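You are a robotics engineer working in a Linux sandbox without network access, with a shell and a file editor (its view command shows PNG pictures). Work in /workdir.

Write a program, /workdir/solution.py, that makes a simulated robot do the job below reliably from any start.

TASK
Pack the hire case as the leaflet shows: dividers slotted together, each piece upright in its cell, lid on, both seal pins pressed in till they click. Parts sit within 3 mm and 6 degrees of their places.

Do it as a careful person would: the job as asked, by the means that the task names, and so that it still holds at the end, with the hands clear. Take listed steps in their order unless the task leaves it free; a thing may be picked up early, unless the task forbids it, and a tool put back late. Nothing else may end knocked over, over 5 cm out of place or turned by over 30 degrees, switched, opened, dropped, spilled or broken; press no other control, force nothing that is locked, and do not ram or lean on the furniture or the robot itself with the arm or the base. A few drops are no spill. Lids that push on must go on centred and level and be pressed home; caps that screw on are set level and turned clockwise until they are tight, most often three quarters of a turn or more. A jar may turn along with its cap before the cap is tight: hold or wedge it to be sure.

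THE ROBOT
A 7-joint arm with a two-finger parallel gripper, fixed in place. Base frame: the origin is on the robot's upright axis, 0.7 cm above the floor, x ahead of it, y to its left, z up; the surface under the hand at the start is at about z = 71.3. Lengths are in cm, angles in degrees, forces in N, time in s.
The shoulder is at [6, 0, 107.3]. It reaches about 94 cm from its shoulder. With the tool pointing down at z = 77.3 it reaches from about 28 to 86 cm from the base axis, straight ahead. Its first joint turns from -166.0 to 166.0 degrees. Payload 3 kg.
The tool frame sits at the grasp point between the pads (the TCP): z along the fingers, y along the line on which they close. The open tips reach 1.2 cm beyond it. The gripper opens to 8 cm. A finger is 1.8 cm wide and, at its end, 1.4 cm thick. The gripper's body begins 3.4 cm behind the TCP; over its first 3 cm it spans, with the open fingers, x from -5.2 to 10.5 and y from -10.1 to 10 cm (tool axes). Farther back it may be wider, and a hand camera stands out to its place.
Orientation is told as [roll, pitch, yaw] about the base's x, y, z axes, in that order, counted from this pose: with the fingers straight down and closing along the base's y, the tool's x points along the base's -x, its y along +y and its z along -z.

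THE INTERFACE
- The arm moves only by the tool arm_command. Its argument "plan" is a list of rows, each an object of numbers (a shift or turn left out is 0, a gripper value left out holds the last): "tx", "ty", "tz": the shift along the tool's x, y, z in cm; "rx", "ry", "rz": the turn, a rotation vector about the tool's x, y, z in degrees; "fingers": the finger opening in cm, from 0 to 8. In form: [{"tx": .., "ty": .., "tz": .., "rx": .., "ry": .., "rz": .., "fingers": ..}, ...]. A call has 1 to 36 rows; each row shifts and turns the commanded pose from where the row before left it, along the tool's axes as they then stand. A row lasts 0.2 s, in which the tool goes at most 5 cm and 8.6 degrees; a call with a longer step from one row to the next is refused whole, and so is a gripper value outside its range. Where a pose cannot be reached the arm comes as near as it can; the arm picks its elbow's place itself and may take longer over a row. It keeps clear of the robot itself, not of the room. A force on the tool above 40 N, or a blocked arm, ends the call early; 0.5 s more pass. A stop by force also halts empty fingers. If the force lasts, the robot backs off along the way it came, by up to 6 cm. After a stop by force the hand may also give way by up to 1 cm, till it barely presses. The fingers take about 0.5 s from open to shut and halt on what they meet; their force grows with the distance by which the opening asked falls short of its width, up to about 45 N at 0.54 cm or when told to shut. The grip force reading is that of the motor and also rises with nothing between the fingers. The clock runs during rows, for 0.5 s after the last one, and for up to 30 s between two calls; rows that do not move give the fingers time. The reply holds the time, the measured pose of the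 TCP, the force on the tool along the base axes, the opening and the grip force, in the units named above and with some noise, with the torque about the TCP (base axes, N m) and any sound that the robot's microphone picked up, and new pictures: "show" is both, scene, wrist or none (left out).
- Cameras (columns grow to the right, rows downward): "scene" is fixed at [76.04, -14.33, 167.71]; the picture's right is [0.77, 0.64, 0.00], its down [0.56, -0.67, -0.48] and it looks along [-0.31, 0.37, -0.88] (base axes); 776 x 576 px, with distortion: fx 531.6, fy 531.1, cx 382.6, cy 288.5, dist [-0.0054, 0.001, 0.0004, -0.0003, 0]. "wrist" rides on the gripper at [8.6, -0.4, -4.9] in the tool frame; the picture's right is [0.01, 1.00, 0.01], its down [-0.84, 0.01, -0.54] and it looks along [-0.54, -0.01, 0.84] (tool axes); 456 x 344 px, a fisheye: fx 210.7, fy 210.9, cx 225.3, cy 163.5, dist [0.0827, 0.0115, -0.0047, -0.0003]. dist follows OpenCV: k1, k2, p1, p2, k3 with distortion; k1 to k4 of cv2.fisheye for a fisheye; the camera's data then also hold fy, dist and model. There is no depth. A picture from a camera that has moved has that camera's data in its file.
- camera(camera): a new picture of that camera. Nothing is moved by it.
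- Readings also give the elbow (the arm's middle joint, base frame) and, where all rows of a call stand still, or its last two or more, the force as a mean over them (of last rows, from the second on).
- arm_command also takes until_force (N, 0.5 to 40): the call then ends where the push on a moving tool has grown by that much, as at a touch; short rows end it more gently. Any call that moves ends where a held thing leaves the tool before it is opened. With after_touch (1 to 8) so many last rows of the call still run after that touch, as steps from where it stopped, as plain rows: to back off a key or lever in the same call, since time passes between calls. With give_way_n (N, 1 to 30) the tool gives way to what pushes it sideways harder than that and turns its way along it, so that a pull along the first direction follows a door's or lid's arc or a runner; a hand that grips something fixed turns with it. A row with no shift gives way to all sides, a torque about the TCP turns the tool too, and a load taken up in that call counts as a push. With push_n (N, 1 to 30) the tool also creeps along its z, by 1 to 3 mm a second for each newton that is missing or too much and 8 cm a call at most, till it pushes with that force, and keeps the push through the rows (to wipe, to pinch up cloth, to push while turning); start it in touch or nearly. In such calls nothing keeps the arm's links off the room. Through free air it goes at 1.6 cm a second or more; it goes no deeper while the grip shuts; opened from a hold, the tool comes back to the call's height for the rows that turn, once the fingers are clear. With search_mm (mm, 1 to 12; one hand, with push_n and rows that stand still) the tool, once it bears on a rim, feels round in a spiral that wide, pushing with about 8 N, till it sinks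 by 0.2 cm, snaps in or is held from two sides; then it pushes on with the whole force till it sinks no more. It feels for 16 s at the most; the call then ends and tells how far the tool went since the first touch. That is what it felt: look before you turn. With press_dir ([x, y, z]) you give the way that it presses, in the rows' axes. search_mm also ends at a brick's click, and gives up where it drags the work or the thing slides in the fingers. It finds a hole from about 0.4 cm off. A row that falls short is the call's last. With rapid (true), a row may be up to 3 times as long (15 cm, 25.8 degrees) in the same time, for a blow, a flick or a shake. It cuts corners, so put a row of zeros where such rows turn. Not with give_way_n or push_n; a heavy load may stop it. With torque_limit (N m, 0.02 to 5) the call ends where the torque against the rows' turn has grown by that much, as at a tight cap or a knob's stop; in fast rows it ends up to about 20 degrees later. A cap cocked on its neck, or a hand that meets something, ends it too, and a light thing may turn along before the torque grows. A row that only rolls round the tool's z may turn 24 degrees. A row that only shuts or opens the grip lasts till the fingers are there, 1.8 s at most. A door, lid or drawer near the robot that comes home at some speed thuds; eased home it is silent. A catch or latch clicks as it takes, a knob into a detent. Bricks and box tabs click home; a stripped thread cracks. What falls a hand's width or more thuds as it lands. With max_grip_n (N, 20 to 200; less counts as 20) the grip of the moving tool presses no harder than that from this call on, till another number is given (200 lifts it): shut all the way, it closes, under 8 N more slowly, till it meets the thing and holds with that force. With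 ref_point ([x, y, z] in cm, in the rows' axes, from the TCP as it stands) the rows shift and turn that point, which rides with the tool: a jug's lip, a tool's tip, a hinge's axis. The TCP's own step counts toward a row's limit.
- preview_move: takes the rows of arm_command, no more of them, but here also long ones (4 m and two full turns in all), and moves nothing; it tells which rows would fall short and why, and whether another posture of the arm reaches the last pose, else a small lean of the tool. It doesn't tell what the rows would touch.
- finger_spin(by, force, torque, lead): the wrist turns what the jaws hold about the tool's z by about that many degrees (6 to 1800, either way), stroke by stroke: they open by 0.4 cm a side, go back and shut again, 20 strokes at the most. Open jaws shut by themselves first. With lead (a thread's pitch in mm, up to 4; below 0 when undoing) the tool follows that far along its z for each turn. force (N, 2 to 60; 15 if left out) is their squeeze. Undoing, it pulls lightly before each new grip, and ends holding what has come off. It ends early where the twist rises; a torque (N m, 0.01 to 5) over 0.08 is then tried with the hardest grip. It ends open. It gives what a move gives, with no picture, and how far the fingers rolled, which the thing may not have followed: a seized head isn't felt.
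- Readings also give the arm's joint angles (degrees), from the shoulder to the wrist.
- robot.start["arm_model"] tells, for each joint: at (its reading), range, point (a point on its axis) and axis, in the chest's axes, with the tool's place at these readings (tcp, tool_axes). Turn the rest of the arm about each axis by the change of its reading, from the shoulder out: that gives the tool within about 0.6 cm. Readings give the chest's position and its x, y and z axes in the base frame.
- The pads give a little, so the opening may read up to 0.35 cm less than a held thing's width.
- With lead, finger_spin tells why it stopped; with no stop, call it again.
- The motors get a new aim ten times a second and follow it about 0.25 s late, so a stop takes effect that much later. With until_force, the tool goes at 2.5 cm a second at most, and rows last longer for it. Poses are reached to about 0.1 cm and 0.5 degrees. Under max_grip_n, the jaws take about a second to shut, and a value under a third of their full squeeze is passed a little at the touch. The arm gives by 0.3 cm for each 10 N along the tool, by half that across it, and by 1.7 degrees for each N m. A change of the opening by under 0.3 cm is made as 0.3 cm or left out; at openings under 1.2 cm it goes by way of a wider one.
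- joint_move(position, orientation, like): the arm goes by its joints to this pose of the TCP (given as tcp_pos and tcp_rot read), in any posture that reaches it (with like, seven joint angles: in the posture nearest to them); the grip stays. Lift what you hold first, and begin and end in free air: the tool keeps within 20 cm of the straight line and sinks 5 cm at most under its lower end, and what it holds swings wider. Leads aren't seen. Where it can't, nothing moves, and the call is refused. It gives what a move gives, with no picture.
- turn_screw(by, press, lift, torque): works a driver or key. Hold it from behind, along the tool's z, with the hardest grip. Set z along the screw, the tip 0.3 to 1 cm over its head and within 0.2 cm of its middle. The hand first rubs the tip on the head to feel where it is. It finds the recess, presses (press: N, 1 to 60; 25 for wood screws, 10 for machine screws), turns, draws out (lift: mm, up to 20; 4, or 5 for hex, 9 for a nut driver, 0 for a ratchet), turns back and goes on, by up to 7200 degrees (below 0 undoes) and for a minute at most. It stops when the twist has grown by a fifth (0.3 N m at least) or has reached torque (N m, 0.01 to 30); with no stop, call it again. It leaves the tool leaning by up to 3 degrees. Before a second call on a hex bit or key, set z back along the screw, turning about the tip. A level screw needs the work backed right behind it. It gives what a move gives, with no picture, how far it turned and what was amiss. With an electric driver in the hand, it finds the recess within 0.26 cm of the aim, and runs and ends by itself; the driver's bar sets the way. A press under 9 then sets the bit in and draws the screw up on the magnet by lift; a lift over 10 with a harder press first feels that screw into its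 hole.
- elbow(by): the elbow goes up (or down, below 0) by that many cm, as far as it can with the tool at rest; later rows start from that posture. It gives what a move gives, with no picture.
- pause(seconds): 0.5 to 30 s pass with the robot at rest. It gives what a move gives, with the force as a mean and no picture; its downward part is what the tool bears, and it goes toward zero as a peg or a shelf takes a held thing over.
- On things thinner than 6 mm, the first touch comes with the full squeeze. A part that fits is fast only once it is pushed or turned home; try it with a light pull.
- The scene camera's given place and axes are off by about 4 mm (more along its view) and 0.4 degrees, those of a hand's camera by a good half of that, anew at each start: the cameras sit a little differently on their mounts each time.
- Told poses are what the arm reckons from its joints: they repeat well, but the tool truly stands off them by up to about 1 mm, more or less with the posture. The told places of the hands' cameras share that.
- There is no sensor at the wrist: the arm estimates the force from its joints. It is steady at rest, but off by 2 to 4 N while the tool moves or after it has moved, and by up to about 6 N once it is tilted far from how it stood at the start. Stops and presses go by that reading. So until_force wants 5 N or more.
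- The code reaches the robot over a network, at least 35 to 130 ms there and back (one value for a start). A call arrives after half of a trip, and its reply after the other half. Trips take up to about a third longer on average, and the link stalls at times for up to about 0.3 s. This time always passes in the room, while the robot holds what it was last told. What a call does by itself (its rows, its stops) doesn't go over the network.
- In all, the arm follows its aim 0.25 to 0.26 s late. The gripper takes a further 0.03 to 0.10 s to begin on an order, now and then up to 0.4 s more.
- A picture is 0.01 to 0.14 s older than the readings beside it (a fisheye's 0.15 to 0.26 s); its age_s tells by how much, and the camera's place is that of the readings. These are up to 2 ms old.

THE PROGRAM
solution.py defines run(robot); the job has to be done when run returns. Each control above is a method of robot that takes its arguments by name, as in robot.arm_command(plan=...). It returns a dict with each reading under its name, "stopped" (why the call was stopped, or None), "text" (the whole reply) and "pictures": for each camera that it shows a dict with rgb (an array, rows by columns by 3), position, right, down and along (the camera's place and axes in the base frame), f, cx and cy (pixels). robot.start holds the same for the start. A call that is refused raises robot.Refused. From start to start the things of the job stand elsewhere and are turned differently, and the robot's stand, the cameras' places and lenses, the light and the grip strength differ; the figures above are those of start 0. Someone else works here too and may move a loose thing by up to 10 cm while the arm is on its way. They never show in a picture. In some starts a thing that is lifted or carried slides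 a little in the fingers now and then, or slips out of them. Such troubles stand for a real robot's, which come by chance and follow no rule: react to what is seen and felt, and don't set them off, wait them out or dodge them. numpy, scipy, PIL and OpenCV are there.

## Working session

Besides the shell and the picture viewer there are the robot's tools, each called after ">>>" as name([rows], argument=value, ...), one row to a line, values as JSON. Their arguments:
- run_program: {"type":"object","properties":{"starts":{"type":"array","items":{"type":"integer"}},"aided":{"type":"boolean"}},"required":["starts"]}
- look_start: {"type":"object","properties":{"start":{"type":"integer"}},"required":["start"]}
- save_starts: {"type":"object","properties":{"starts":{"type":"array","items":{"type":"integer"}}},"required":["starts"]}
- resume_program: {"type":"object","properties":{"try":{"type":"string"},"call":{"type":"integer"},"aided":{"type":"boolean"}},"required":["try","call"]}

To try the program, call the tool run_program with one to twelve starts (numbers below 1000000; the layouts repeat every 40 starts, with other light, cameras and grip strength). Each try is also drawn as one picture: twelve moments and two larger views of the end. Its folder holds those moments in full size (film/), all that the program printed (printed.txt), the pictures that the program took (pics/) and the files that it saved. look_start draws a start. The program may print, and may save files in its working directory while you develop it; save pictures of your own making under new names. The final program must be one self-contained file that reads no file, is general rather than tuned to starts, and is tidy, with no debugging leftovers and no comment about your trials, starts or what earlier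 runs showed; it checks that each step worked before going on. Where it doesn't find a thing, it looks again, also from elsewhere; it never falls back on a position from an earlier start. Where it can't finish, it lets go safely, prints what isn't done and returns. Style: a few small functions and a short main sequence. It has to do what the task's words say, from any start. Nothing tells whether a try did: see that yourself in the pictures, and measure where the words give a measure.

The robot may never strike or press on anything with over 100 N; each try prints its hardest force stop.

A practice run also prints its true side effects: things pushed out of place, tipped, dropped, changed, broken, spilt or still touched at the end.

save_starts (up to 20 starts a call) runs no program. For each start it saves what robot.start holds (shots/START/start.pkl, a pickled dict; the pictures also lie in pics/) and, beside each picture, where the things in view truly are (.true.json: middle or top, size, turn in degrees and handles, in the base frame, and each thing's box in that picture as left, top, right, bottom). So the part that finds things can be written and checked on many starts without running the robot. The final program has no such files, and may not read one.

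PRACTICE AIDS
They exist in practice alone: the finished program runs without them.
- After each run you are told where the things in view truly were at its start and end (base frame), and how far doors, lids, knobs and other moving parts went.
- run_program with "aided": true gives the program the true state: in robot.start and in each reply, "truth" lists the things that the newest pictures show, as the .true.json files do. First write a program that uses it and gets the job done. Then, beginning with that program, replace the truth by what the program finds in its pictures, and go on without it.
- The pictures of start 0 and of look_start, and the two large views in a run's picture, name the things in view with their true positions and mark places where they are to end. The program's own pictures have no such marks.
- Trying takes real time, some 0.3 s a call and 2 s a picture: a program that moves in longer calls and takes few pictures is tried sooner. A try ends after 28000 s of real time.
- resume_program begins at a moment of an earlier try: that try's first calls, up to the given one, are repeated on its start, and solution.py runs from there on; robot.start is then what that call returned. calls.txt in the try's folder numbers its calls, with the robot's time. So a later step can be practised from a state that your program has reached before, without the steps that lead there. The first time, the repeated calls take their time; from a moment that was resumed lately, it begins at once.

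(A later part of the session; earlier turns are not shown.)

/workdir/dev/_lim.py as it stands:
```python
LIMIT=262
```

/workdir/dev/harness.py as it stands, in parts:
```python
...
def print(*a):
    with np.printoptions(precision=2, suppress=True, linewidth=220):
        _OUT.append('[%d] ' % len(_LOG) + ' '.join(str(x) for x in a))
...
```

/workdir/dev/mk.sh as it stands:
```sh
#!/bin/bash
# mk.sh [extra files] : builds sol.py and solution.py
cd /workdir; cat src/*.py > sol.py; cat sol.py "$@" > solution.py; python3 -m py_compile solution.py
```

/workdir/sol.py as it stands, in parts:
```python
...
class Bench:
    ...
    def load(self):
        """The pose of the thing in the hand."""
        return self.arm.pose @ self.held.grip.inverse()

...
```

```bash
cd /workdir && cat src/g_dividers.py; cat dev/strip.py dev/watch.py
```

```text
# ---------------------------------------------------------------- step 2: the dividers

DIVIDER_PLACES = [(LONG, 0, 3, 0), (LONG, 0, -3, 0), (SHORT, 0, 0, 90), (SHORT, -6, 0, 90), (SHORT, 6, 0, 90)]
PINCH_FROM_END, SCOOP_FROM_END = 2.25, 0.9
PARKING = np.array([0, -5.5, LID[2]])       # where a divider is stood on the lid


def across(pose, divider):
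    return abs(pose.local(divider.pose.p)[1])


def survey_lid(bench):
    """Finds the lid. Returns views of it and the dividers that stand on it."""
    scale = bench.scale
    locate_lid(bench)
    views = [bench.look_along(bench.lid @ Pose(y * Y), 26, period=180) for y in (7, -7)]
    for view in views:
        view.blot(view.clear, bench.lid(scale * handle_solid()))
    top = bench.lid @ Pose(scale * LID[2] * Z)
    return views, list(find_dividers(views, top, (-15, 15), (-10, 10), scale, (0,)))


def survey_store(bench):
    """Finds the lid and the loose dividers. One that is hidden by a fallen one is kept while its board shows."""
    scale, store = bench.scale, bench.store
    lid_views, fresh = survey_lid(bench)
    views = [bench.look_along(store.nudged([0, y, 0, 0, 0, 90]), 23) for y in (3, -5, -12)]
    kept = [d for d in bench.dividers if not d.fallen and shows_board(views, d, scale)]
    fresh += find_dividers(views, store, (-26, 20), (-17, 17), scale, (0, CLIP_HEIGHT))
    bench.dividers = fresh + [old for old in kept if all(across(old.pose, new) > 1.3 for new in fresh)]
    for _ in range(3):
        spot = spot_fallen(lid_views + views, store, bench.dividers, scale)
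        if not spot:
            break
        close = [bench.look_along(spot.nudged([x, 0, 0, 0, 0, yaw]), distance, slant)
                 for x, yaw, distance, slant in ((0, 90, 19, 4), (-6, 0, 21, 35), (6, 180, 21, 35))]
        others = [d for d in bench.dividers
                  if d.fallen or across(spot, d) > 2.5 or any(across(d.pose, old) < 0.4 for old in kept)]
        fallen = fit_fallen(lid_views + views + close, spot, others, scale)
        print("  fallen", fallen.length, bench.case.local(fallen.pose.p), round(lean(fallen.pose)), shows_board(close, fallen, scale))  #D
        if not shows_board(close, replace(fallen, length=0.8 * fallen.length), scale):
            break
        bench.dividers = others + [fallen]
    if not any(divider.fallen for divider in bench.dividers):
        bench.dividers = fresh
    print("store", bench.case.local(bench.lid.p), [(d.length, *bench.case.local(d.pose.p).round(1).tolist()) for d in bench.dividers], len(fresh))  #D


def shove_cost(bench, frame, x, limit):
    """What it takes to push a divider so far that it can be grasped at x; best away from the case."""
    beyond = abs(x) - limit
    return (beyond > 0.01) * (DETOUR + beyond / 2 + 2 * (x * frame.R[:, 0] @ bench.mat.R[:, 0] > 0))


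def pinches(bench, divider):
    """Grasps of the top edge: best near the middle, worst where the fingers can't follow it into the case."""
    scale, end = bench.scale, bench.scale * divider.length / 2
    for x in np.r_[0, np.arange(end - PINCH_FROM_END + 4.2, 0.5, -0.3)]:
        inside = min(x, end - PINCH_FROM_END)
        at_slot = abs(wrap(inside - end, scale * CELL) - scale * WALL) < 1.5
        hindered = at_slot and divider.length == SHORT
        height = scale * DIVIDER_HEIGHT + TIP - (1.2 if hindered else PAD_DEPTH)
        for side, yaw, slack in product((1, -1), (0, 180), (1.3, 0.7, 0.45)):
            cost = inside / 8 + 2 * hindered + at_slot + 0.3 / slack
            cost += 2 * shove_cost(bench, divider.pose, side * x, inside)
            yield Grasp(divider.pose, Pose(np.array([side * x, 0, height]), hand(yaw)), WALL, slack, cost, divider)


def scoops(bench, divider):
    """Grasps from above that take in both long edges of a fallen divider, in a level frame on its lower one."""
    height, limit = bench.scale * DIVIDER_HEIGHT, bench.scale * divider.length / 2 - SCOOP_FROM_END
    up = bench.lid.R[:, 2] if lid_gap(bench, divider) < -3 else Z
    pose = divider.pose.nudged([0, 0, height, 180, 0, 0]) if up @ divider.pose.R[:, 2] < 0 else divider.pose
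    pose = pose.nudged([0, 0, 0, 0, 0, 180 * (up @ pose.R[:, 1] > 0)])
    rise, span = height * up @ pose.R[:, 2], -height * up @ pose.R[:, 1]
    frame = pose.nudged([0, 0, 0, heading([rise, span]), 0, 0])
    others = frame.local(bench.obstacles(but=divider))
    taken_in = others[(np.abs(others[:, 1] - span / 2) < span / 2 + 0.7) & (others[:, 2] > 0.4), 0]
    for x, side, yaw, slack in product(np.arange(limit + 12, 0, -0.3), (1, -1), (0, 180), (1.4, 0.7)):
        low, high = (frame.local(bench.ground(frame([side * x, y, 0]), 1.1))[2] for y in (-1.3, span + 1.3))
        grip = Pose(np.array([side * x, span / 2, max(low, 0) + TIP + 0.3]), hand(yaw))
        cost = 8 + min(x, limit) / 5 + 0.5 / slack + shove_cost(bench, frame, side * x, limit)
        if np.all(np.abs(taken_in - side * x) > FINGER_WIDTH / 2 + 0.3) and high - max(low, 0) < 0.2:
            yield Grasp(frame, grip, span + WALL * rise / height, slack, cost, divider)


def shove_divider(bench, grasp, distance):
    """Pushes a divider along its length towards a grasp, so that its end stands out from its neighbours."""
    arm, divider, scale = bench.arm, grasp.thing, bench.scale
    pose = divider.pose.nudged([0, 0, 0, 0, 0, 180 * (divider.pose.local(grasp.pose.p)[0] < 0)])
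    x, way, pushes = distance - scale * divider.length / 2 - FINGER_THICKNESS, towards(pose.yaw), []
    for share, y, yaw in product(np.arange(0.2, 1, 0.15), (0, 0.5, -0.5), (90, 270)):
        spot = pose([x, 0, share * DIVIDER_HEIGHT])
        grip = Pose(y * Y + max(0.6, bench.ground(spot)[2] - spot[2] + TIP + 0.3) * Z, hand(yaw))
        pushes.append(Grasp(Pose(spot, turn(pose.yaw * Z)), grip, 0, 0, abs(share - 0.5 - pose.R[2, 2] / 4) + abs(y)))
    cloud, stroke = bench.obstacles(but=divider), (distance + 1.4) * way
    pushes = [push for push in pushes if all(gaps(push.pose.shifted(-share * stroke), 0, cloud, 0).min() > -0.2
                                             for share in (1, 0.75, 0.5, 0.25))]
    push = bench.choose(pushes, 0.3, -0.2, but=divider)
    start = push.pose.shifted(-stroke)
    bench.go(bench.above(start, 10), fingers=0)
    if bench.lower(start):
        bench.dividers.remove(divider)
        bench.skim(push.grip.p[2] - 0.6)
        arm.feel(arm.aim.shifted(stroke), 8, 0.3)
        print("  shoved", round(distance, 1), pose.local(arm.pose.p) - x * X, arm.reply["ft_force"])  #D
        arm.shift(-0.8 * way, 0.3)
    arm.shift(5 * Z)


def lid_gap(bench, divider):
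    """How far a divider is from the lid's sides; well below zero where it is on the lid."""
    points = bench.lid.local(divider.pose(face_points(divider.length, bench.scale)))
    return outside(*points.T[:2], bench.scale * LID).min()


def lid_moves(bench, dividers):
    """Grasps of the lid, where it leaves no room for a finger beside one of the dividers and can still go back."""
    if any(-1 < lid_gap(bench, divider) < 2.2 for divider in dividers) and bench.mat.local(bench.lid.p)[1] < 11:
        yield from (replace(grasp, cost=grasp.cost + 1.5 * DETOUR) for grasp in lid_grasps(bench.lid, bench.scale))


def slide_lid(bench, grasp):
    """Slides the lid a finger's width away from the dividers."""
    bench.go(bench.above(grasp.pose, 11), fingers=grasp.opening)
    bench.take(grasp)
    bench.arm.feel(within_reach(bench.arm.aim.shifted(FINGER_WIDTH * bench.mat.R[:, 1] + 0.15 * Z)), 8, 0.3)
    bench.release(grasp.slack)


def rest_on_lid(bench, place):
    """Gives the divider in the hand a place on the lid, with either end of the lid as the x axis."""
    frames = [bench.lid.nudged([0, 0, 0, 0, 0, yaw]) @ place for yaw in (0, 180)]
    bench.held = bench.choose([replace(bench.held, frame=frame, slack=1.4) for frame in frames], 0.1, -1)


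def tip_off_handle(bench, side):
    """Nudges the lower edge of a divider off the lid's handle, and pushes that edge in until the divider stands."""
    arm, scale = bench.arm, bench.scale
    astride = min((bench.lid @ Pose((scale * LID[2] + TIP + 0.5) * Z, hand(yaw)) for yaw in (0, 180)), key=strain)
    opening, nudge = scale * DIVIDER_HEIGHT + 0.2, 1.15
    bench.go(astride.shifted(5 * Z), fingers=6.5)
    bench.reach(astride)
    arm.sink(1.0)
    arm.shift(0.75 * Z)
    arm.grip(*np.linspace(6, opening, 5))
    arm.shift(nudge * side, 0.15)
    arm.shift((scale * HANDLE[1] + WALL + 0.1 - opening / 2 - nudge) * side + 0.6 * Z, 0.1)
    arm.shift(0.8 * side, 0.1)
    arm.shift(5 * Z)


def scoop(bench, grasp):
    """Closes the fingers towards the lower edge of a fallen divider, which rights it if it is steep."""
    arm, way = bench.arm, -grasp.frame.R[:, 1]
    bench.go(bench.above(grasp.pose, 12), fingers=grasp.opening)
    bench.reach(grasp.pose)
    bench.skim(0.8 * (grasp.width - 2.7))
    at_rest = arm.force
    for opening in np.r_[np.arange(grasp.width, 0.8, -0.5), 0.5]:
        arm.grip(opening)
        print("    scoop", opening, arm.opening, arm.force - at_rest)  #D
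        if norm(arm.force - at_rest) > 7:
            arm.grip(opening + 0.6, opening + 1.2)
            raise Trouble("a divider is caught")
        if arm.opening > opening + 0.2:
            break
        arm.shift(0.25 * way * (opening > 0.8))


def raise_divider(bench, grasp):
    """Takes a fallen divider to the lid: upright, or by its edges to lean it against the handle."""
    arm, divider, scale = bench.arm, grasp.thing, bench.scale
    scoop(bench, grasp)
    by_edges, up = arm.opening > 1, divider.pose.R[:, 2] @ grasp.frame.R
    width = arm.opening + 0.3 if by_edges else WALL
    frame = Pose(divider.pose(scale * DIVIDER_HEIGHT / 2 * Z), grasp.frame.R) if by_edges else grasp.frame
    bench.close(replace(grasp, frame=frame, grip=Pose(frame.local(arm.pose.p) * [1, 0, 1], grasp.grip.R), width=width))
    bench.dividers.remove(divider)
    if by_edges:
        rest_on_lid(bench, Pose(scale * (HANDLE[2] + WALL) * Z))
    else:
        rest_on_lid(bench, Pose(scale * PARKING, turn(-25 * (up[2] < 0) * X)))       # upside down, it is to fall flat
    bench.lift()
    side = -np.sign(up[1]) * bench.held.frame.R[:, 1]
    bench.let_go()
    if by_edges:
        tip_off_handle(bench, side)


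def pinch_divider(bench, grasp):
    """Picks up a standing divider after a close look."""
    divider = grasp.thing
    targets = [grasp.frame([0, 0, DIVIDER_HEIGHT]) - aside * facing_away(grasp.frame).R[:, 1] for aside in (7, 2)]
    views = [bench.look_at(target, 19, polar(grasp.pose)[3], 0) for target in targets]
    fit = refine(views, grasp.frame, divider_model(divider.length, bench.scale), (0.15, 0.2, 0, 0, 0, 1), (3, 2))
    print("divider", divider.length, "grasp", grasp.grip.p, grasp.opening, "relook", grasp.frame.local(fit.pose.p), round(fit.support, 2))  #D
    divider.pose = fit.pose
    if fit.support < 0.55 or norm(fit.pose.p - grasp.frame.p) > 0.3:
        raise Trouble("the divider has moved")
    grasp.frame = fit.pose
    bench.go(grasp.pose.shifted(5.5 * Z), fingers=grasp.opening)
    bench.take(grasp)
    bench.dividers.remove(divider)
    with suppress(NoRoom):
        rest_on_lid(bench, Pose(bench.scale * PARKING))
    bench.lift()


def take_divider(bench, length):
    """Gets a divider of this length into the hand, first making room or righting one where that is needed."""
    if not bench.cups:
        survey_table(bench)
    for _ in range(10):
        survey_store(bench)
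        dividers = [divider for divider in bench.dividers if divider.length == length or divider.fallen]
        if not dividers:
            raise Trouble("no such divider is to be seen")
        grasps = [(scoops if divider.fallen else pinches)(bench, divider) for divider in dividers]
        grasp = bench.choose(chain(lid_moves(bench, dividers), *grasps), 0.6)
        if not (divider := grasp.thing):
            slide_lid(bench, grasp)
            continue
        limit = bench.scale * divider.length / 2 - (SCOOP_FROM_END if divider.fallen else PINCH_FROM_END)
        beyond = abs(grasp.grip.p[0]) - limit
        if divider.fallen or beyond > 0.01: print("  plan", divider.fallen, grasp.grip.p, round(grasp.width, 2), grasp.slack, round(beyond, 1))  #D
        if beyond > 0.01:
            shove_divider(bench, grasp, min(beyond + 1.2, 4.2))
        elif divider.fallen:
            raise_divider(bench, grasp)
        else:
            return pinch_divider(bench, grasp)
    raise Trouble("no divider can be made to stand ready")


def way_in(place, length, scale, play):
    """A divider's poses on its way past the rim: one corner dips in, moves up to the wall, and the other follows."""
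    corner, rim = scale * length / 2, scale * (RIM[2] - FLOOR)
    steps = ((-play, 0.8, 6), (-play, -0.9, 6), (play - 0.2, -0.9, 4.5), (play - 0.07, -1.2, 0), (play - 0.25, -1.5, 0))
    return [place.nudged([corner + x, 0, rim + z, 0, tilt, 0]) @ Pose(-corner * X) for x, z, tilt in steps]


def insert_divider(bench, length, x, y, yaw, play):
    """Lowers the divider in the hand into the case. Returns whether it came to rest with its slots engaged."""
    arm, grip = bench.arm, bench.held.grip
    yaw = min((yaw, yaw + 180), key=lambda angle: strain(bench.at(x, y, FLOOR, angle) @ grip))
    bench.track_case([bench.look_from(Pose(bench.case([0, 0, 17]), bench.at(x, y, 0, yaw).R @ grip.R))])
    place = bench.at(x, y, FLOOR, yaw)
    first, *others = [pose @ grip for pose in way_in(place, length, bench.scale, play)]
    bench.go(first.shifted(3 * Z))
    bench.lower(first)
    lag = (arm.aim.p - first.p) @ place.R[:, 1] * place.R[:, 1]
    for pose in others:
        arm.feel(pose.shifted(lag), 6, 0.25)
        if arm.reply["stopped"]: print("  caught", place.local(bench.load().p))  #D
    for along in (0.1, -0.2, 0.3, -0.4, 0.2):
        arm.sink(RIM[2])
        print("  down", place.local(bench.load().p), turn_vector(place.R.T @ bench.load().R), arm.opening)  #D
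        if place.local(bench.load().p)[2] < 1.5:
            return True
        arm.shift(0.5 * Z + along * place.R[:, 0], 0.25)
    return False


def stow_divider(bench, *place):
    for play in (0.3, 0.45, 0.6):
        if play > 0.3:
            bench.regrip()
        if insert_divider(bench, *place, play):
            return bench.release()
    raise Trouble("the divider doesn't go in")


def bring_divider(bench, length, x, y, yaw):
    take_divider(bench, length)
    stow_divider(bench, length, x, y, yaw)


def pull_divider(bench, views, divider):
    """Takes a jammed divider out of the case. It may be anywhere along its own line."""
    guesses = [divider.pose @ Pose(x * X) for x in np.arange(-4, 4.1, 0.4)]
    divider.pose = best_fit(views, guesses, divider_model(divider.length, bench.scale), (0.3, 0.1), (5, 3, 2)).pose
    bench.dividers.append(divider)
    pinch_divider(bench, bench.choose([grasp for grasp in pinches(bench, divider) if grasp.cost < DETOUR], 0.6))


def divider_is_in(bench, length, x, y, yaw):
    """Looks at a divider's place. One that stands proud is pressed down or, where that won't do, put in afresh."""
    model, pressed = divider_model(length, bench.scale), 0
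    for _ in range(6):
        top = bench.at(x, y, FLOOR + DIVIDER_HEIGHT, yaw)
        views = [bench.look_along(top.nudged([0, 0, 0, 0, 0, 90]), 19, slant, 180) for slant in (3, 32)]
        bench.track_case(views)
        place = bench.at(x, y, FLOOR, yaw)
        guesses = [place.nudged([0, 0, z, 0, side * heading([length / 2, z]), 0])
                   for z, side in product((0, 0.5, 1, 1.7), (0, 1, -1))]
        fit = best_fit(views, guesses[2:], model, (0.2, 0.2, 0.5, 0, 3, 1), (5, 3, 2))
        print("  seen", place.local(fit.pose.p), turn_vector(place.R.T @ fit.pose.R), round(fit.support, 2))  #D
        if fit.support < 0.6:
            return False
        proud, along = max((place.local(fit.pose(along * X))[2], along) for along in (CELL, -CELL))
        if proud < 0.2:
            return True
        if proud < 2.2 and pressed < 2:
            bench.press(top.nudged([along * (lean(fit.pose) > 1.5), 0, 0, 0, 0, 0]), proud, 15)
            pressed += 1
        else:
            pull_divider(bench, views, Divider(length, fit.pose))
            stow_divider(bench, length, x, y, yaw)
            pressed = 0
    raise Trouble("the divider doesn't go home")


def pack_dividers(bench):
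    for place in DIVIDER_PLACES:
        persist(bench, bring_divider, divider_is_in, *place)
# usage: strip.py RUN from to [step] : tiles wrist pictures by call number
import cv2,glob,sys,json,numpy as np
run,a,b=sys.argv[1],int(sys.argv[2]),int(sys.argv[3]); st=int(sys.argv[4]) if len(sys.argv)>4 else 1
fs=sorted(glob.glob(f'/workdir/runs/{run}/pics/*_wrist.png'),key=lambda f:int(f.split('/')[-1].split('_')[0]))
fs=[f for f in fs if a<=int(f.split('/')[-1].split('_')[0])<=b][::st][:30]
ims=[]
cols=6 if len(fs)>20 else 5 if len(fs)>12 else 4
w=1500//cols
for f in fs:
    im=cv2.resize(cv2.imread(f),(w,w*3//4),interpolation=cv2.INTER_AREA); cv2.putText(im,f.split('/')[-1][:3],(5,18),0,.6,(0,255,255),2); ims.append(im)
while len(ims)%cols: ims.append(ims[0]*0)
cv2.imwrite('/tmp/a.png',np.vstack([np.hstack(ims[i:i+cols]) for i in range(0,len(ims),cols)]))
# usage: watch.py RUN from to x y z [half] [step]: crops of wrist pictures round a point
import sys; sys.path.insert(0,'/workdir')
import cv2,glob,json,numpy as np
from sol import *
run,a,b=sys.argv[1],int(sys.argv[2]),int(sys.argv[3]); P=np.array(sys.argv[4:7],float); half=float(sys.argv[7]) if len(sys.argv)>7 else 12; st=int(sys.argv[8]) if len(sys.argv)>8 else 1
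fs=sorted(glob.glob(f'/workdir/runs/{run}/pics/*_wrist.png'),key=lambda f:int(f.split('/')[-1].split('_')[0]))
ims=[]
for f in fs:
    n=int(f.split('/')[-1].split('_')[0])
    if not a<=n<=b: continue
    d=json.load(open(f[:-4]+'.json')); d['rgb']=cv2.imread(f)[...,::-1].copy(); v=View(d)
    q=v.project(P)
    if not v.shows(q) or v.camera.local(P)[2]<3: continue
    w=min(half*d['f']/norm(v.camera.p-P),200); k=214/(2*w)
    im=cv2.warpAffine(d['rgb'][...,::-1],np.array([[k,0,-k*(q[0]-w)],[0,k,-k*(q[1]-w)]]),(214,214),flags=cv2.INTER_CUBIC)
    cv2.putText(im,str(n),(5,18),0,.6,(0,0,255),2); ims.append(im)
print(len(ims)); ims=ims[::st][:35]; cols=7
while len(ims)%cols: ims.append(ims[0]*0)
cv2.imwrite('/tmp/a.png',np.vstack([np.hstack(ims[i:i+cols]) for i in range(0,len(ims),cols)]))
```

```bash
cd /workdir && python3 dev/watch.py 075_start234 60 305 27 67 75 20 3; cp /tmp/a.png /tmp/b.png; python3 dev/strip.py 075_start234 66 110 1
```

```text
111
```

View /tmp/b.png

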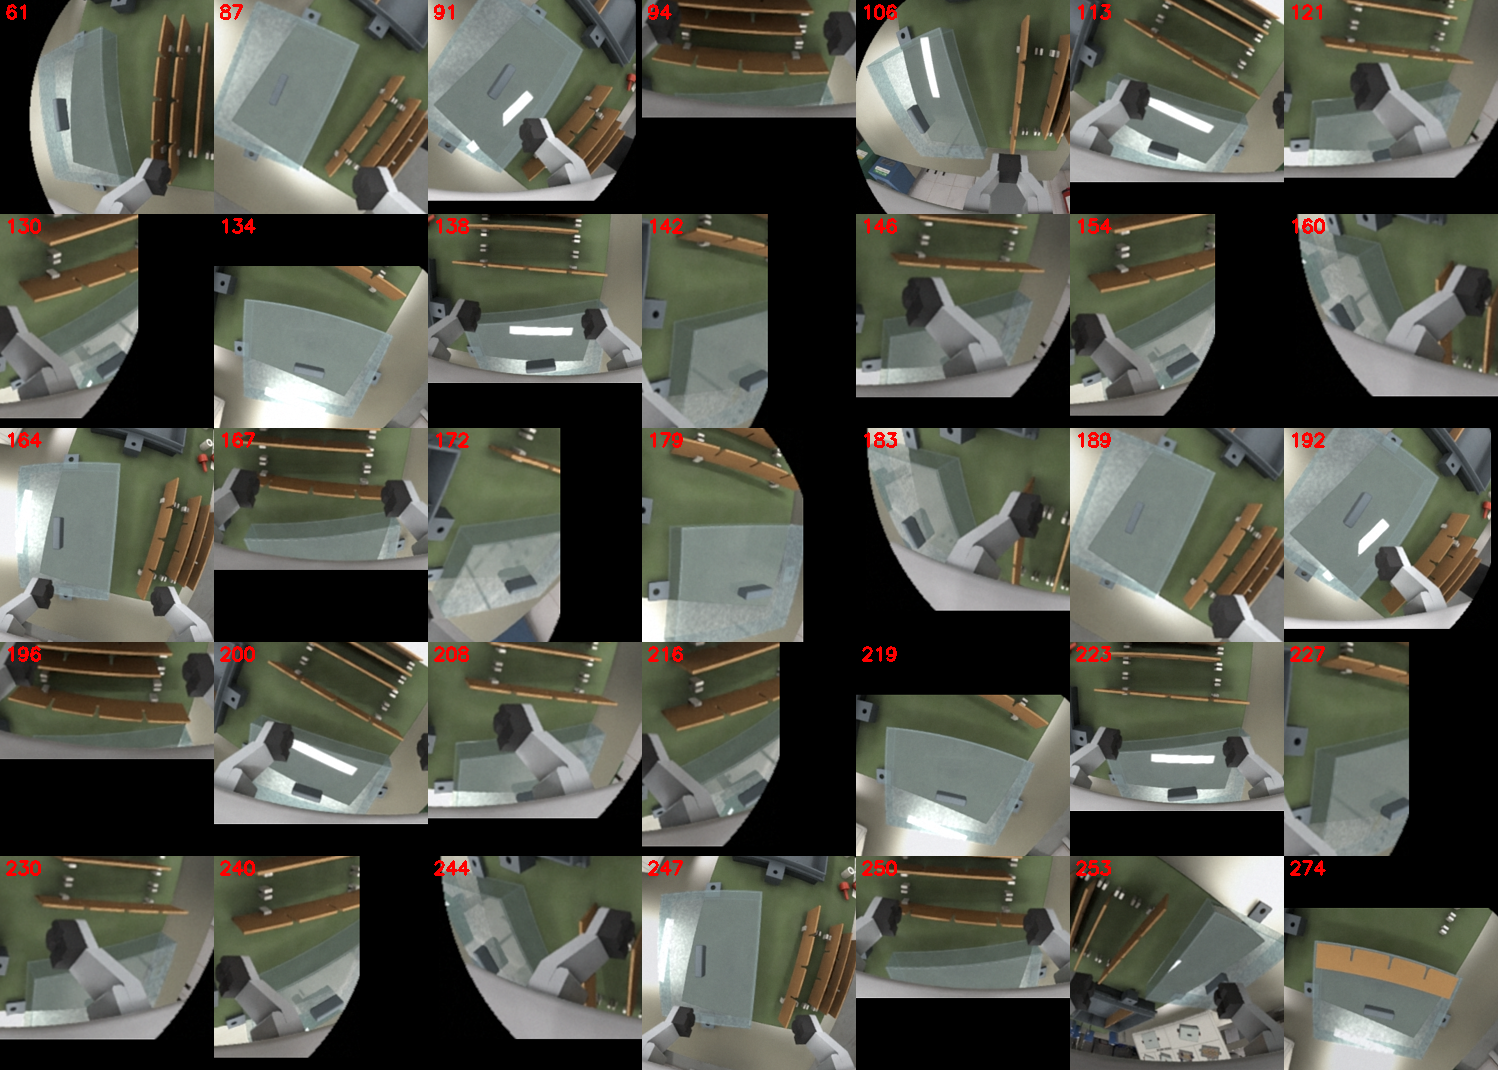

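View /tmp/a.png

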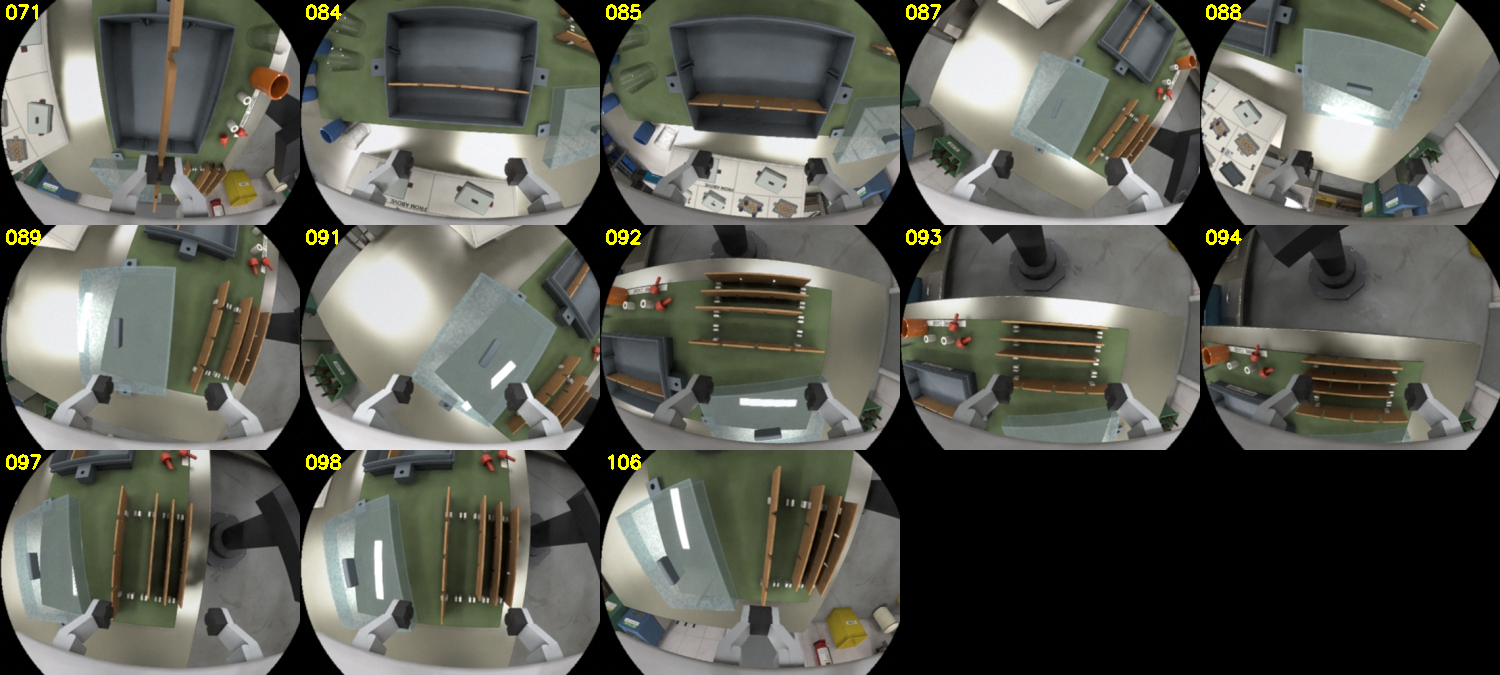

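```bash
cd /workdir && cat dev/res.py; cat dev/_pic.py; cat dev/harness.py; sed -n 1,140p src/d_parts.py
```

```text
# usage: res.py RUN ndividers_done ncups_done [lid_done]
exec(open('/workdir/dev/td.py').read())
r=Run(sys.argv[1]); nd,nc=int(sys.argv[2]),int(sys.argv[3]); mat=mat_of(r); leaf='None'
P=lambda q:'Pose(np.array(%r), np.array(%r))'%(q.p.tolist(),q.R.tolist())
if os.path.exists(r.path+'/cal2.pkl'):
    a=pickle.load(open(r.path+'/cal2.pkl','rb')); mat=Pose(*a[:2]); leaf=P(Pose(*a[2:]))
open('/workdir/dev/_res.py','w').write(f'''
def study_table(bench):
    bench.case, bench.mat, bench.leaflet, bench.scale = {P(r.case)}, {P(mat)}, {leaf}, {float(r.scale)}
    bench.arm.mount[:] = {r.mount.tolist()}; bench.packed = set(_done)
    print("case mat", bench.case.local(bench.mat.p))
    _pk.dump((bench.case.p, bench.case.R, bench.scale, bench.arm.mount), open("cal.pkl", "wb"))
DIVIDER_PLACES = DIVIDER_PLACES[{nd}:]; _done, CUP_PLACES = CUP_PLACES[:{nc}], CUP_PLACES[{nc}:]
''')
_init = Arm.__init__
def _init2(self, robot):
    if "wrist" not in (robot.start.get("pictures") or {}):
        robot.start = dict(robot.start, pictures=robot.camera(camera="wrist")["pictures"])
    _init(self, robot)
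Arm.__init__ = _init2


# ---- dev harness
import pickle as _pk, traceback as _tb, sys as _sys, time as _time, builtins as _b
_LOG = []; _OUT = []; LIMIT = globals().get("LIMIT", 1500)
def print(*a):
    with np.printoptions(precision=2, suppress=True, linewidth=220):
        _OUT.append('[%d] ' % len(_LOG) + ' '.join(str(x) for x in a))
def _slim(o):
    o = dict(o); o['pictures'] = {k: {a: b for a, b in p.items() if a != 'rgb'} for k, p in (o.get('pictures') or {}).items()}
    return o
class _Spy:
    def __init__(s, r):
        s._r = r; s.start = r.start; s.Refused = r.Refused; _LOG.append(('start', {}, _slim(r.start), ''))
    def __getattr__(s, name):
        def call(**kw):
            if len(_LOG) > LIMIT: raise RuntimeError("call limit")
            o = getattr(s._r, name)(**kw)
            st = [f.name for f in _tb.extract_stack()]; st = st[st.index('run') + 2:-1]
            _LOG.append((name, kw, _slim(o), '/'.join(st)))
            return o
        return call
_run = run
def run(robot):
    t0 = _time.process_time()
    try:
        _run(_Spy(robot))
    except Exception:
        _OUT.append(_tb.format_exc()); _b.print(_OUT[-1][-500:])
    finally:
        _OUT.append('cpu %.0f calls %d pics %d' % (_time.process_time() - t0, len(_LOG), sum(len(l[2]['pictures']) for l in _LOG)))
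        _pk.dump(_LOG, open('log.pkl', 'wb')); open('out.txt', 'w').write('\n'.join(_OUT) + '\n'); _b.print(_OUT[-1])


# ---------------------------------------------------------------- finding dividers, lid and pins

LONG, SHORT, DIVIDER_HEIGHT = 23.4, 17.4, 3.85
CLIP_X, CLIP_HEIGHT = 7.0, 1.3
LID = np.array([12.62, 9.6, 3.75])
HANDLE = np.array([2.55, 0.6, 5.95])
TAB_THICKNESS, TAB_HOLE_RADIUS = 0.6, 0.5
HEAD_RADIUS, HEAD_HEIGHT, SHANK_RADIUS, SHANK_LENGTH = 1.03, 1.55, 0.39, 2.3


@dataclass(eq=False)
class Divider:
    length: float
    pose: Pose          # at the middle of its lower edge, with x along it
    fallen: bool = False


def divider_model(length, scale):
    x, z = scale * length / 2, scale * DIVIDER_HEIGHT
    top = edges_along([[-x, 0, z], [x, 0, z]], 0.5)
    ends = both_ends(edges_along([[x, -0.06, z], [x, 0.06, z]], 0.04))
    return lambda view, pose: [(top, stripe(TAN, WALL)), (ends, more(TAN))]


def divider_solid(length, scale):
    return scale * box_corners((-length / 2, length / 2), (-WALL / 2, WALL / 2), (0, DIVIDER_HEIGHT))


def face_points(length, scale, count=89):
    """Points spread evenly over a divider's face."""
    share = (np.arange(count) + 0.5) / count
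    return scale * np.c_[length * (share - 0.5), 0 * share, DIVIDER_HEIGHT * (share * count * 0.618 % 1)]


def brownness(view):
    """1 where the picture shows the dividers' board, -1 where it shows something else, 0 where it can't tell."""
    warmth = np.log(np.exp(view.colour) - 6) @ np.float32([1, -0.8, -0.2])
    warmth -= np.percentile(warmth[view.clear > 0], 60)
    return np.clip((warmth - 0.18) / 0.08, -1, 1) * (warmth < 0.9) * view.clear


def shows_board(views, divider, scale):
    """Whether the views show board all along a divider's face."""
    quarters = divider.pose(face_points(divider.length, scale, 144)).reshape(4, -1, 3)
    seen = np.hstack([sample(brownness(view), view.project(quarters)) for view in views])
    return np.all(np.sum(seen > 0.3, 1) > 0.76 * np.maximum(np.sum(np.abs(seen) > 0.3, 1), 36))


def streaks(view, points):
    """A plan view of thin, bright, brown lines."""
    tan, pixels = view.colour @ TAN, view.project(points)
    dimmed = np.minimum(tan, np.percentile(tan[view.clear > 0], 30) + cv2.blur(brownness(view), (3, 3)) + 1)
    image = cv2.GaussianBlur(sample(cv2.blur(dimmed, (3, 3)), pixels), (0, 0), 0.6)
    return np.ma.array(np.tanh(thin_lines(image) / 0.35), mask=~view.shows(pixels))


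def best_line(points, area):
    """The level line with the most points on it, as a pose."""
    bins = np.arange(-30, 30, 0.1)
    frames = [area.nudged([0, 0, 0, 0, 0, yaw]) for yaw in np.arange(-90, 90, 0.5)]
    votes = np.array([np.histogram(frame.local(points)[:, 1], len(bins), (-30.05, 29.95))[0] for frame in frames])
    row, column = np.unravel_index(ndimage.gaussian_filter1d(votes * 1.0, 1).argmax(), votes.shape)
    return frames[row].nudged([0, bins[column], 0, 0, 0, 0])


def find_dividers(views, area, xs, ys, scale, rests):
    """The upright dividers in a range round a pose, by their top edges. Either end rests at one of some heights."""
    points = area(grid(np.arange(*xs, 0.1), np.arange(*ys, 0.1), scale * DIVIDER_HEIGHT))
    image = np.ma.stack([streaks(view, points) for view in views]).mean(0).filled(0)
    bright = points[(image > 0.15) & (image > 1.2 * cv2.blur(image, (7, 7)))]
    seats = [((a + b) / 2, heading([2 * CLIP_X, a - b])) for a, b in product(rests, repeat=2)]
    for _ in range(8):
        line = best_line(bright, area)
        x, y, _ = line.local(bright).T
        run = np.sort(x[np.abs(y) < 0.2])
        run = max(np.split(run, np.nonzero(np.diff(run) > 1.3)[0] + 1), key=len)
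        bright = bright[np.abs(y) > 0.7]
        for length in (LONG, SHORT) * int(len(run) > 70 and np.ptp(run) > 0.7 * SHORT):
            middles = np.linspace(run[0] + scale * length / 2, run[-1] - scale * length / 2, 3)[[1, 0, 2]]
            guesses = [line.nudged([x, 0, z, 0, tilt, 0]) for z, tilt in seats for x in middles]
            fit = best_fit(views, guesses, divider_model(length, scale), (1, 0.3, 0, 0, 0, 1), (5, 3, 2))
            if fit.support > 0.48 and shows_board(views, Divider(length, fit.pose), scale):
                yield Divider(length, fit.pose)
                break


def unexplained(view, dividers, scale):
    """The brownness of a picture without the board that belongs to the known dividers."""
    brown, mask = brownness(view), np.ones_like(view.clear)
    for divider in dividers:
        for x in (np.arange(8) - 3.5) * divider.length / 8:
            view.blot(mask, divider.pose(divider_solid(divider.length / 8, scale) + scale * x * X))
    return np.minimum(brown, cv2.erode(mask, np.ones((7, 7))))


def spot_fallen(views, area, known, scale):
    """Roughly where a divider lies that isn't one of the known ones, or None."""
    def shape(x, y):
        out = outside(x, y, (scale * SHORT / 2, 1.0))
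        return np.where(out < 0, 1.0, -0.05 * (out < 2))

    points = grid(np.arange(-30, 15, 0.4), np.arange(-14, 36, 0.4), 3.0)
    images = [sample(unexplained(view, known, scale).clip(0), view.project(area(points))) for view in views]
    score, pose = match_shape(np.sort(images, 0)[-2], points, shape, 12, range(0, 180, 3))
    if score > 0.15: print("  stray score", round(float(score), 2))  #D
    return area @ pose if score > 0.25 else None


def slot_contrast(views, pose, length, scale):
    """How plainly the slots show: in a long divider's upper half, or in a short one's lower half."""
    xs, zs = ((-CELL, 0, CELL), np.arange(2.5, 3.6, 0.2)) if length == LONG else ((-3, 3), np.arange(0.3, 1.4, 0.2))
    points = pose(scale * grid(np.add.outer(xs, np.arange(-0.9, 1, 0.1)).ravel(), zs)[..., [0, 2, 1]])
    strips = [sample(view.colour, view.project(points)).reshape(len(zs), len(xs), -1, 3) for view in views]
    return np.sum(np.std(np.median(strips, 1), 2))


def fit_fallen(views, middle, known, scale):
    """The divider, in any attitude, that covers the most unexplained board and the least else, and lies low."""
    browns = [cv2.blur(unexplained(view, known, scale), (3, 3)) for view in views]
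    down = -scale * DIVIDER_HEIGHT / 2 * Z

    def attitudes(steps):
        return middle(steps[..., :3]), middle.R @ Rotation.from_euler("xyz", steps[..., 3:], degrees=True).as_matrix()

    def cover(length, steps):
        places, axes = attitudes(steps)
        points, total = places[:, None] + (face_points(length, scale) + down) @ axes.transpose(0, 2, 1), 0
        for view, brown in zip(views, browns):
            rays = (points - view.camera.p) @ axes
            areas = length * np.abs(rays) @ [0, DIVIDER_HEIGHT, WALL / 2] / norm(rays) ** 3
            total = total + np.sum(areas * sample(brown, view.project(points)), 1)
        return total * (1 - 0.03 * steps[:, 2])

    _, step, length = max(((*maximise(partial(cover, length), (2, 1.5, 1.5, 60, 2, 3), 3000, 20), length)
                           for length in (LONG, SHORT)), key=lambda found: found[0])
    pose = Pose(*attitudes(step))
    ways = [pose.nudged([0, 0, 0, roll, 0, 0]) @ Pose(down) for roll in (0, 180)]
    return Divider(length, max(ways, key=lambda way: slot_contrast(views, way, length, scale)), fallen=True)
```

```bash
cd /workdir && echo "LIMIT = 230" > dev/_lim.py && dev/mk.sh dev/_lim.py dev/harness.py
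```

```text
(no output)
```

>>> run_program(starts=[234], aided=true)

```text
start 234: the program ran to its end; ended at 630 s after 230 calls; force stops 0; side effects: none; picture: runs/076_start234/film.png
truly, at the start (base frame, cm): long divider middle [20.8, 56.4, 74.8], turned 141.0 degrees; long divider middle [22.4, 58.4, 74.8], turned 141.0 degrees; short divider middle [15.4, 48.9, 74.8], turned 141.0 degrees; short divider middle [17.5, 50.9, 74.8], turned 142.0 degrees; short divider middle [20.0, 52.5, 74.8], turned 141.0 degrees; shot glass middle [63.2, 25.0, 75.8], turned -69.0 degrees; shot glass middle [51.5, 26.1, 75.8], turned -159.0 degrees; shot glass middle [68.0, 30.5, 75.8], turned -160.0 degrees; shot glass middle [78.5, 42.9, 75.6], turned 73.0 degrees; votive glass middle [74.8, 6.7, 75.4], turned 26.0 degrees; votive glass middle [63.1, 11.4, 75.7], turned 179.0 degrees; votive glass middle [44.0, 27.9, 75.7], turned -2.0 degrees; votive glass middle [56.0, 17.9, 75.7], turned -136.0 degrees; sauce pot middle [81.2, 18.8, 75.7], turned 34.0 degrees; sauce pot middle [73.3, 19.8, 75.7], turned 37.0 degrees; sauce pot middle [87.4, 23.3, 75.4], turned 137.0 degrees
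truly, at the end (base frame, cm): long divider middle [53.9, 48.4, 75.2], turned 140.0 degrees; long divider middle [50.1, 43.7, 75.2], turned 140.0 degrees; short divider middle [52.0, 46.1, 75.2], turned 51.0 degrees; short divider middle [47.3, 49.9, 75.2], turned 50.0 degrees; short divider middle [56.7, 42.3, 75.2], turned 51.0 degrees; shot glass middle [63.2, 25.0, 75.8], turned -69.0 degrees; shot glass middle [51.5, 26.1, 75.8], turned -159.0 degrees; shot glass middle [68.0, 30.5, 75.8], turned -160.0 degrees; shot glass middle [78.5, 43.0, 75.6], turned 73.0 degrees; votive glass middle [74.9, 6.7, 75.4], turned 26.0 degrees; votive glass middle [45.0, 51.8, 76.1], turned -146.0 degrees; votive glass middle [54.4, 44.2, 76.1], turned -22.0 degrees; votive glass middle [49.7, 47.9, 76.1], turned -108.0 degrees; sauce pot middle [81.2, 18.8, 75.7], turned 34.0 degrees; sauce pot middle [73.3, 19.8, 75.7], turned 37.0 degrees; sauce pot middle [87.4, 23.3, 75.4], turned 137.0 degrees
plan=rows, show="none" if poses[first + 36:] else show, **guard)
    ~~~~~~~~~~~~~^^^^^^^^^^^^^^^^^^^^^^^^^^^^^^^^^^^^^^^^^^^^^^^^^^^^^^^^^^^^^^^^^^^^^^^^^^^^^^^^
  File "solution.py", line 342, in _command
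    self._read(getattr(self.robot, name)(**arguments))
               ~~~~~~~~~~~~~~~~~~~~~~~~~^^^^^^^^^^^^^
  File "solution.py", line 2543, in call
    if len(_LOG) > LIMIT: raise RuntimeError("call limit")
                          ^^^^^^^^^^^^^^^^^^^^^^^^^^^^^^^^
RuntimeError: call limit

cpu 29 calls 231 pics 102
```

```bash
cd /workdir && sed -n 1,40p runs/076_start234/out.txt | cut -c1-200; python3 - <<'E'
import pickle
L=pickle.load(open('/workdir/runs/076_start234/log.pkl','rb'))
on=[i for i,l in enumerate(L) if 'pinch_divider' in l[3]]
for i in on[:20]:
    n,kw,o,st=L[i]
    if 'tcp_pos' in o: print(i,o['clock'],st.split('pinch_divider')[-1],o['tcp_pos'],o['ft_force'],o['width'],o['grasp_force'],o['stopped'])
E
python3 - <<'E'
import json,glob
for n in (97,98,106,160,183,244,253):
    try: d=json.load(open('/workdir/runs/075_start234/pics/%03d_wrist.json'%n)); print(n,{k:v for k,v in d.items() if k in('position','clock','age_s','time')})
    except Exception as e: print(n,e)
E
cat > solution.py <<'E'
def run(robot):
    print(robot.start["text"][:700])
E
```

```text
[9] case [52.02 46.18 72.85] 1.0146326459968709 0.8748685594111462 [ 0.04  0.14 -0.09  0.09  0.16  0.15]
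[22]   examined shot glass [22.62 13.92] 9 0.37 [(9, 90, 0.53), (171, -90, 0.69), (89, 61, 0.23)]
[22] cups [('vo', 42.1, -16.3, 10, 0.69), ('vo', 20.9, -19.4, 0, 0.69), ('vo', 5.4, -19.2, 0, 0.68), ('vo', 30.6, -19.9, 0, 0.67), ('sa', 33.2, -7.1, 0, 0.74), ('sa', 40.0, -2.9, 0, 0.7), ('sa', 41.3,
[25] pin [-10.6  -16.53   1.01] 26 90 1.0
[27] pin [  3.25 -18.08   1.01] 94 90 0.35
[29] pin [ -8.08 -20.25   1.14] 69 89 0.96
[32] floor -0.042421838244848686 [0.6, 1.8, 0.2]
[33] case [52.01 46.17 72.81] 1.0082076410641685 0.8904227782571182 [0.09 0.1  0.12 0.07 0.09 0.2 ] mat [-2.84 -4.46  0.  ] leaflet [ 5.13 23.63 -0.56]
[35] lid [-34.05   8.32  -0.25] 11 2.1 0.83
[40] store [-34.05   8.32  -0.25] [(23.4, -30.6, -9.2, 0.0), (23.4, -30.7, -11.8, 0.0), (17.4, -28.8, -15.3, 0.0), (17.4, -30.0, -21.0, 0.0), (17.4, -29.7, -18.1, 0.0)] 5
[43] divider 23.4 grasp [-1.75  0.    3.73] 1.6 relook [0.02 0.02 0.  ] 0.96
[58]   down [-0.04 -0.02 -0.01] [ 0.1  -0.   -0.06] 0.24
[62]   seen [-0.07 -0.05 -0.06] [-0.   -0.11  0.1 ] 0.97
[64] lid [-34.11   8.31  -0.26] 11 1.9 0.82
[69] store [-34.11   8.31  -0.26] [(23.4, -30.7, -9.3, 0.0), (17.4, -28.9, -15.3, 0.0), (17.4, -30.0, -21.0, 0.0), (17.4, -29.7, -18.1, 0.0)] 4
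[72] divider 23.4 grasp [-1.75  0.    3.73] 1.6 relook [0.01 0.02 0.  ] 0.96
[87]   down [ 0.03 -0.08 -0.  ] [-0.2   0.   -0.09] 0.24
[91]   seen [-0.09 -0.09  0.01] [-0.   -0.09 -0.03] 0.97
[93] lid [-34.11   8.38  -0.26] 11 1.9 0.81
[98] store [-34.11   8.38  -0.26] [(17.4, -28.9, -15.3, 0.0), (17.4, -30.1, -20.9, 0.0), (17.4, -29.7, -18.1, 0.0)] 3
[101] divider 17.4 grasp [0.   0.   3.73] 1.6 relook [ 0.01 -0.07  0.  ] 1.0
[116]   down [ 0.03 -0.02  0.27] [0.1  0.   0.07] 0.22
[120]   seen [ 0.03 -0.01 -0.02] [ 0.   -0.09  0.27] 1.0
[122] lid [-34.12   8.36  -0.27] 11 1.7 0.84
[127] store [-34.12   8.36  -0.27] [(17.4, -28.9, -15.3, 0.0), (17.4, -29.7, -18.1, 0.0)] 2
[130] divider 17.4 grasp [0.   0.   3.73] 1.6 relook [ 0.01 -0.04  0.  ] 1.0
[145]   down [ 0.07 -0.   -0.04] [-0.1   0.   -0.14] 0.24
[149]   seen [ 0.01 -0.02 -0.03] [ 0.   -0.04 -0.02] 1.0
[151] lid [-34.13   8.38  -0.32] 11 1.8 0.84
[156] store [-34.13   8.38  -0.32] [(17.4, -28.9, -15.3, 0.0)] 1
[159] divider 17.4 grasp [0.   0.   3.73] 1.6 relook [-0.02 -0.01  0.  ] 0.99
[174]   down [ 0.14 -0.05 -0.03] [-0.   -0.1  -0.18] 0.24
[178]   track [-0.05 -0.16  0.  ] -0.29 0.88
[178]   seen [ 0.05 -0.   -0.03] [ 0.   -0.14  0.26] 1.0
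[185] cups [('vo', 5.4, -19.0, 0, 0.71), ('vo', 42.2, -15.9, 11, 0.69), ('vo', 21.0, -19.1, 0, 0.69), ('vo', 30.6, -19.6, 0, 0.67), ('sa', 31.2, 14.2, 12, 0.72), ('sa', 33.2, -6.7, 0, 0.71), ('sa', 41
[187] votive glass [ 30.59 -19.58   0.  ] 0 grasp [58. 49.  0. -0.] 2.6 relook [-0.09 -0.04] 0.83
[191]   drawn in [-0.63  0.77  0.6 ]
[199]   down [ 0.01  0.02 -0.01] [0.14 0.04 0.11] 4.4
[202]   seen [-0.06  0.02] 0.99 0.97
[204] votive glass [ 20.89 -19.19   0.  ] 0 grasp [53. 40.  0. -0.] 2.6 relook [-0.05 -0.04] 0.84
41 163.8 /look_at/look_from/go/follow/_command [12.13, 53.48, 87.42] [0.5, -1.5, 0.3] 7.99 0.2 None
42 165.7 /look_at/look_from/go/follow/_command [15.38, 57.56, 87.45] [2.4, -1.9, 1.0] 7.99 0.1 None
43 168.0 /go/follow/_command [19.44, 57.5, 82.07] [1.2, -0.6, 1.1] 1.57 0.1 None
44 170.2 /take/reach/lower/feel/follow/_command [19.4, 57.46, 78.5] [-0.4, 0.6, 1.0] 1.57 0.0 None
45 172.3 /take/reach/lower/feel/follow/_command [19.42, 57.44, 76.56] [-0.5, 0.0, 1.0] 1.57 0.1 None
46 175.7 /take/close/close_on/grip/_command [19.42, 57.43, 76.56] [-0.5, -0.3, 1.1] 0.24 27.0 None
48 177.9 /lift/feel/follow/_command [19.42, 57.51, 79.5] [-0.7, 0.1, -1.0] 0.24 27.3 None
70 240.6 /look_at/look_from/go/follow/_command [13.84, 55.57, 87.42] [1.0, -1.2, -0.1] 7.99 0.1 None
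71 242.5 /look_at/look_from/go/follow/_command [17.1, 59.57, 87.37] [-0.7, -0.5, -0.3] 7.99 0.0 None
72 244.7 /go/follow/_command [21.1, 59.5, 82.08] [0.8, 0.1, -0.1] 1.59 0.1 None
73 246.9 /take/reach/lower/feel/follow/_command [21.03, 59.53, 78.53] [0.7, 0.0, 2.6] 1.59 0.1 None
74 249.0 /take/reach/lower/feel/follow/_command [21.12, 59.47, 76.51] [0.5, 0.1, 1.0] 1.59 0.1 None
75 251.2 /take/close/close_on/grip/_command [21.13, 59.47, 76.52] [0.5, 0.0, 0.9] 0.24 27.1 None
77 253.4 /lift/feel/follow/_command [21.15, 59.4, 79.51] [0.6, 0.9, -1.1] 0.24 27.1 None
99 316.7 /look_at/look_from/go/follow/_command [6.68, 45.83, 87.42] [1.7, -0.1, 1.0] 7.99 0.0 None
100 318.6 /look_at/look_from/go/follow/_command [9.99, 49.99, 87.41] [0.8, -2.3, 0.3] 7.99 0.0 None
101 320.9 /go/follow/_command [15.5, 48.85, 82.05] [1.1, 0.8, -0.7] 1.57 0.1 None
102 323.2 /take/reach/lower/feel/follow/_command [15.43, 48.88, 78.57] [0.7, 0.4, 1.6] 1.57 0.1 None
97 {'position': [17.98, 52.94, 95.63], 'age_s': 0.19}
98 {'position': [21.17, 56.8, 95.64], 'age_s': 0.187}
106 {'position': [30.01, 54.34, 92.89], 'age_s': 0.195}
160 {'position': [37.49, 33.63, 91.27], 'age_s': 0.187}
183 {'position': [38.08, 38.04, 91.3], 'age_s': 0.201}
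244 {'position': [37.57, 33.62, 91.23], 'age_s': 0.192}
253 {'position': [4.05, 65.62, 93.06], 'age_s': 0.203}
```

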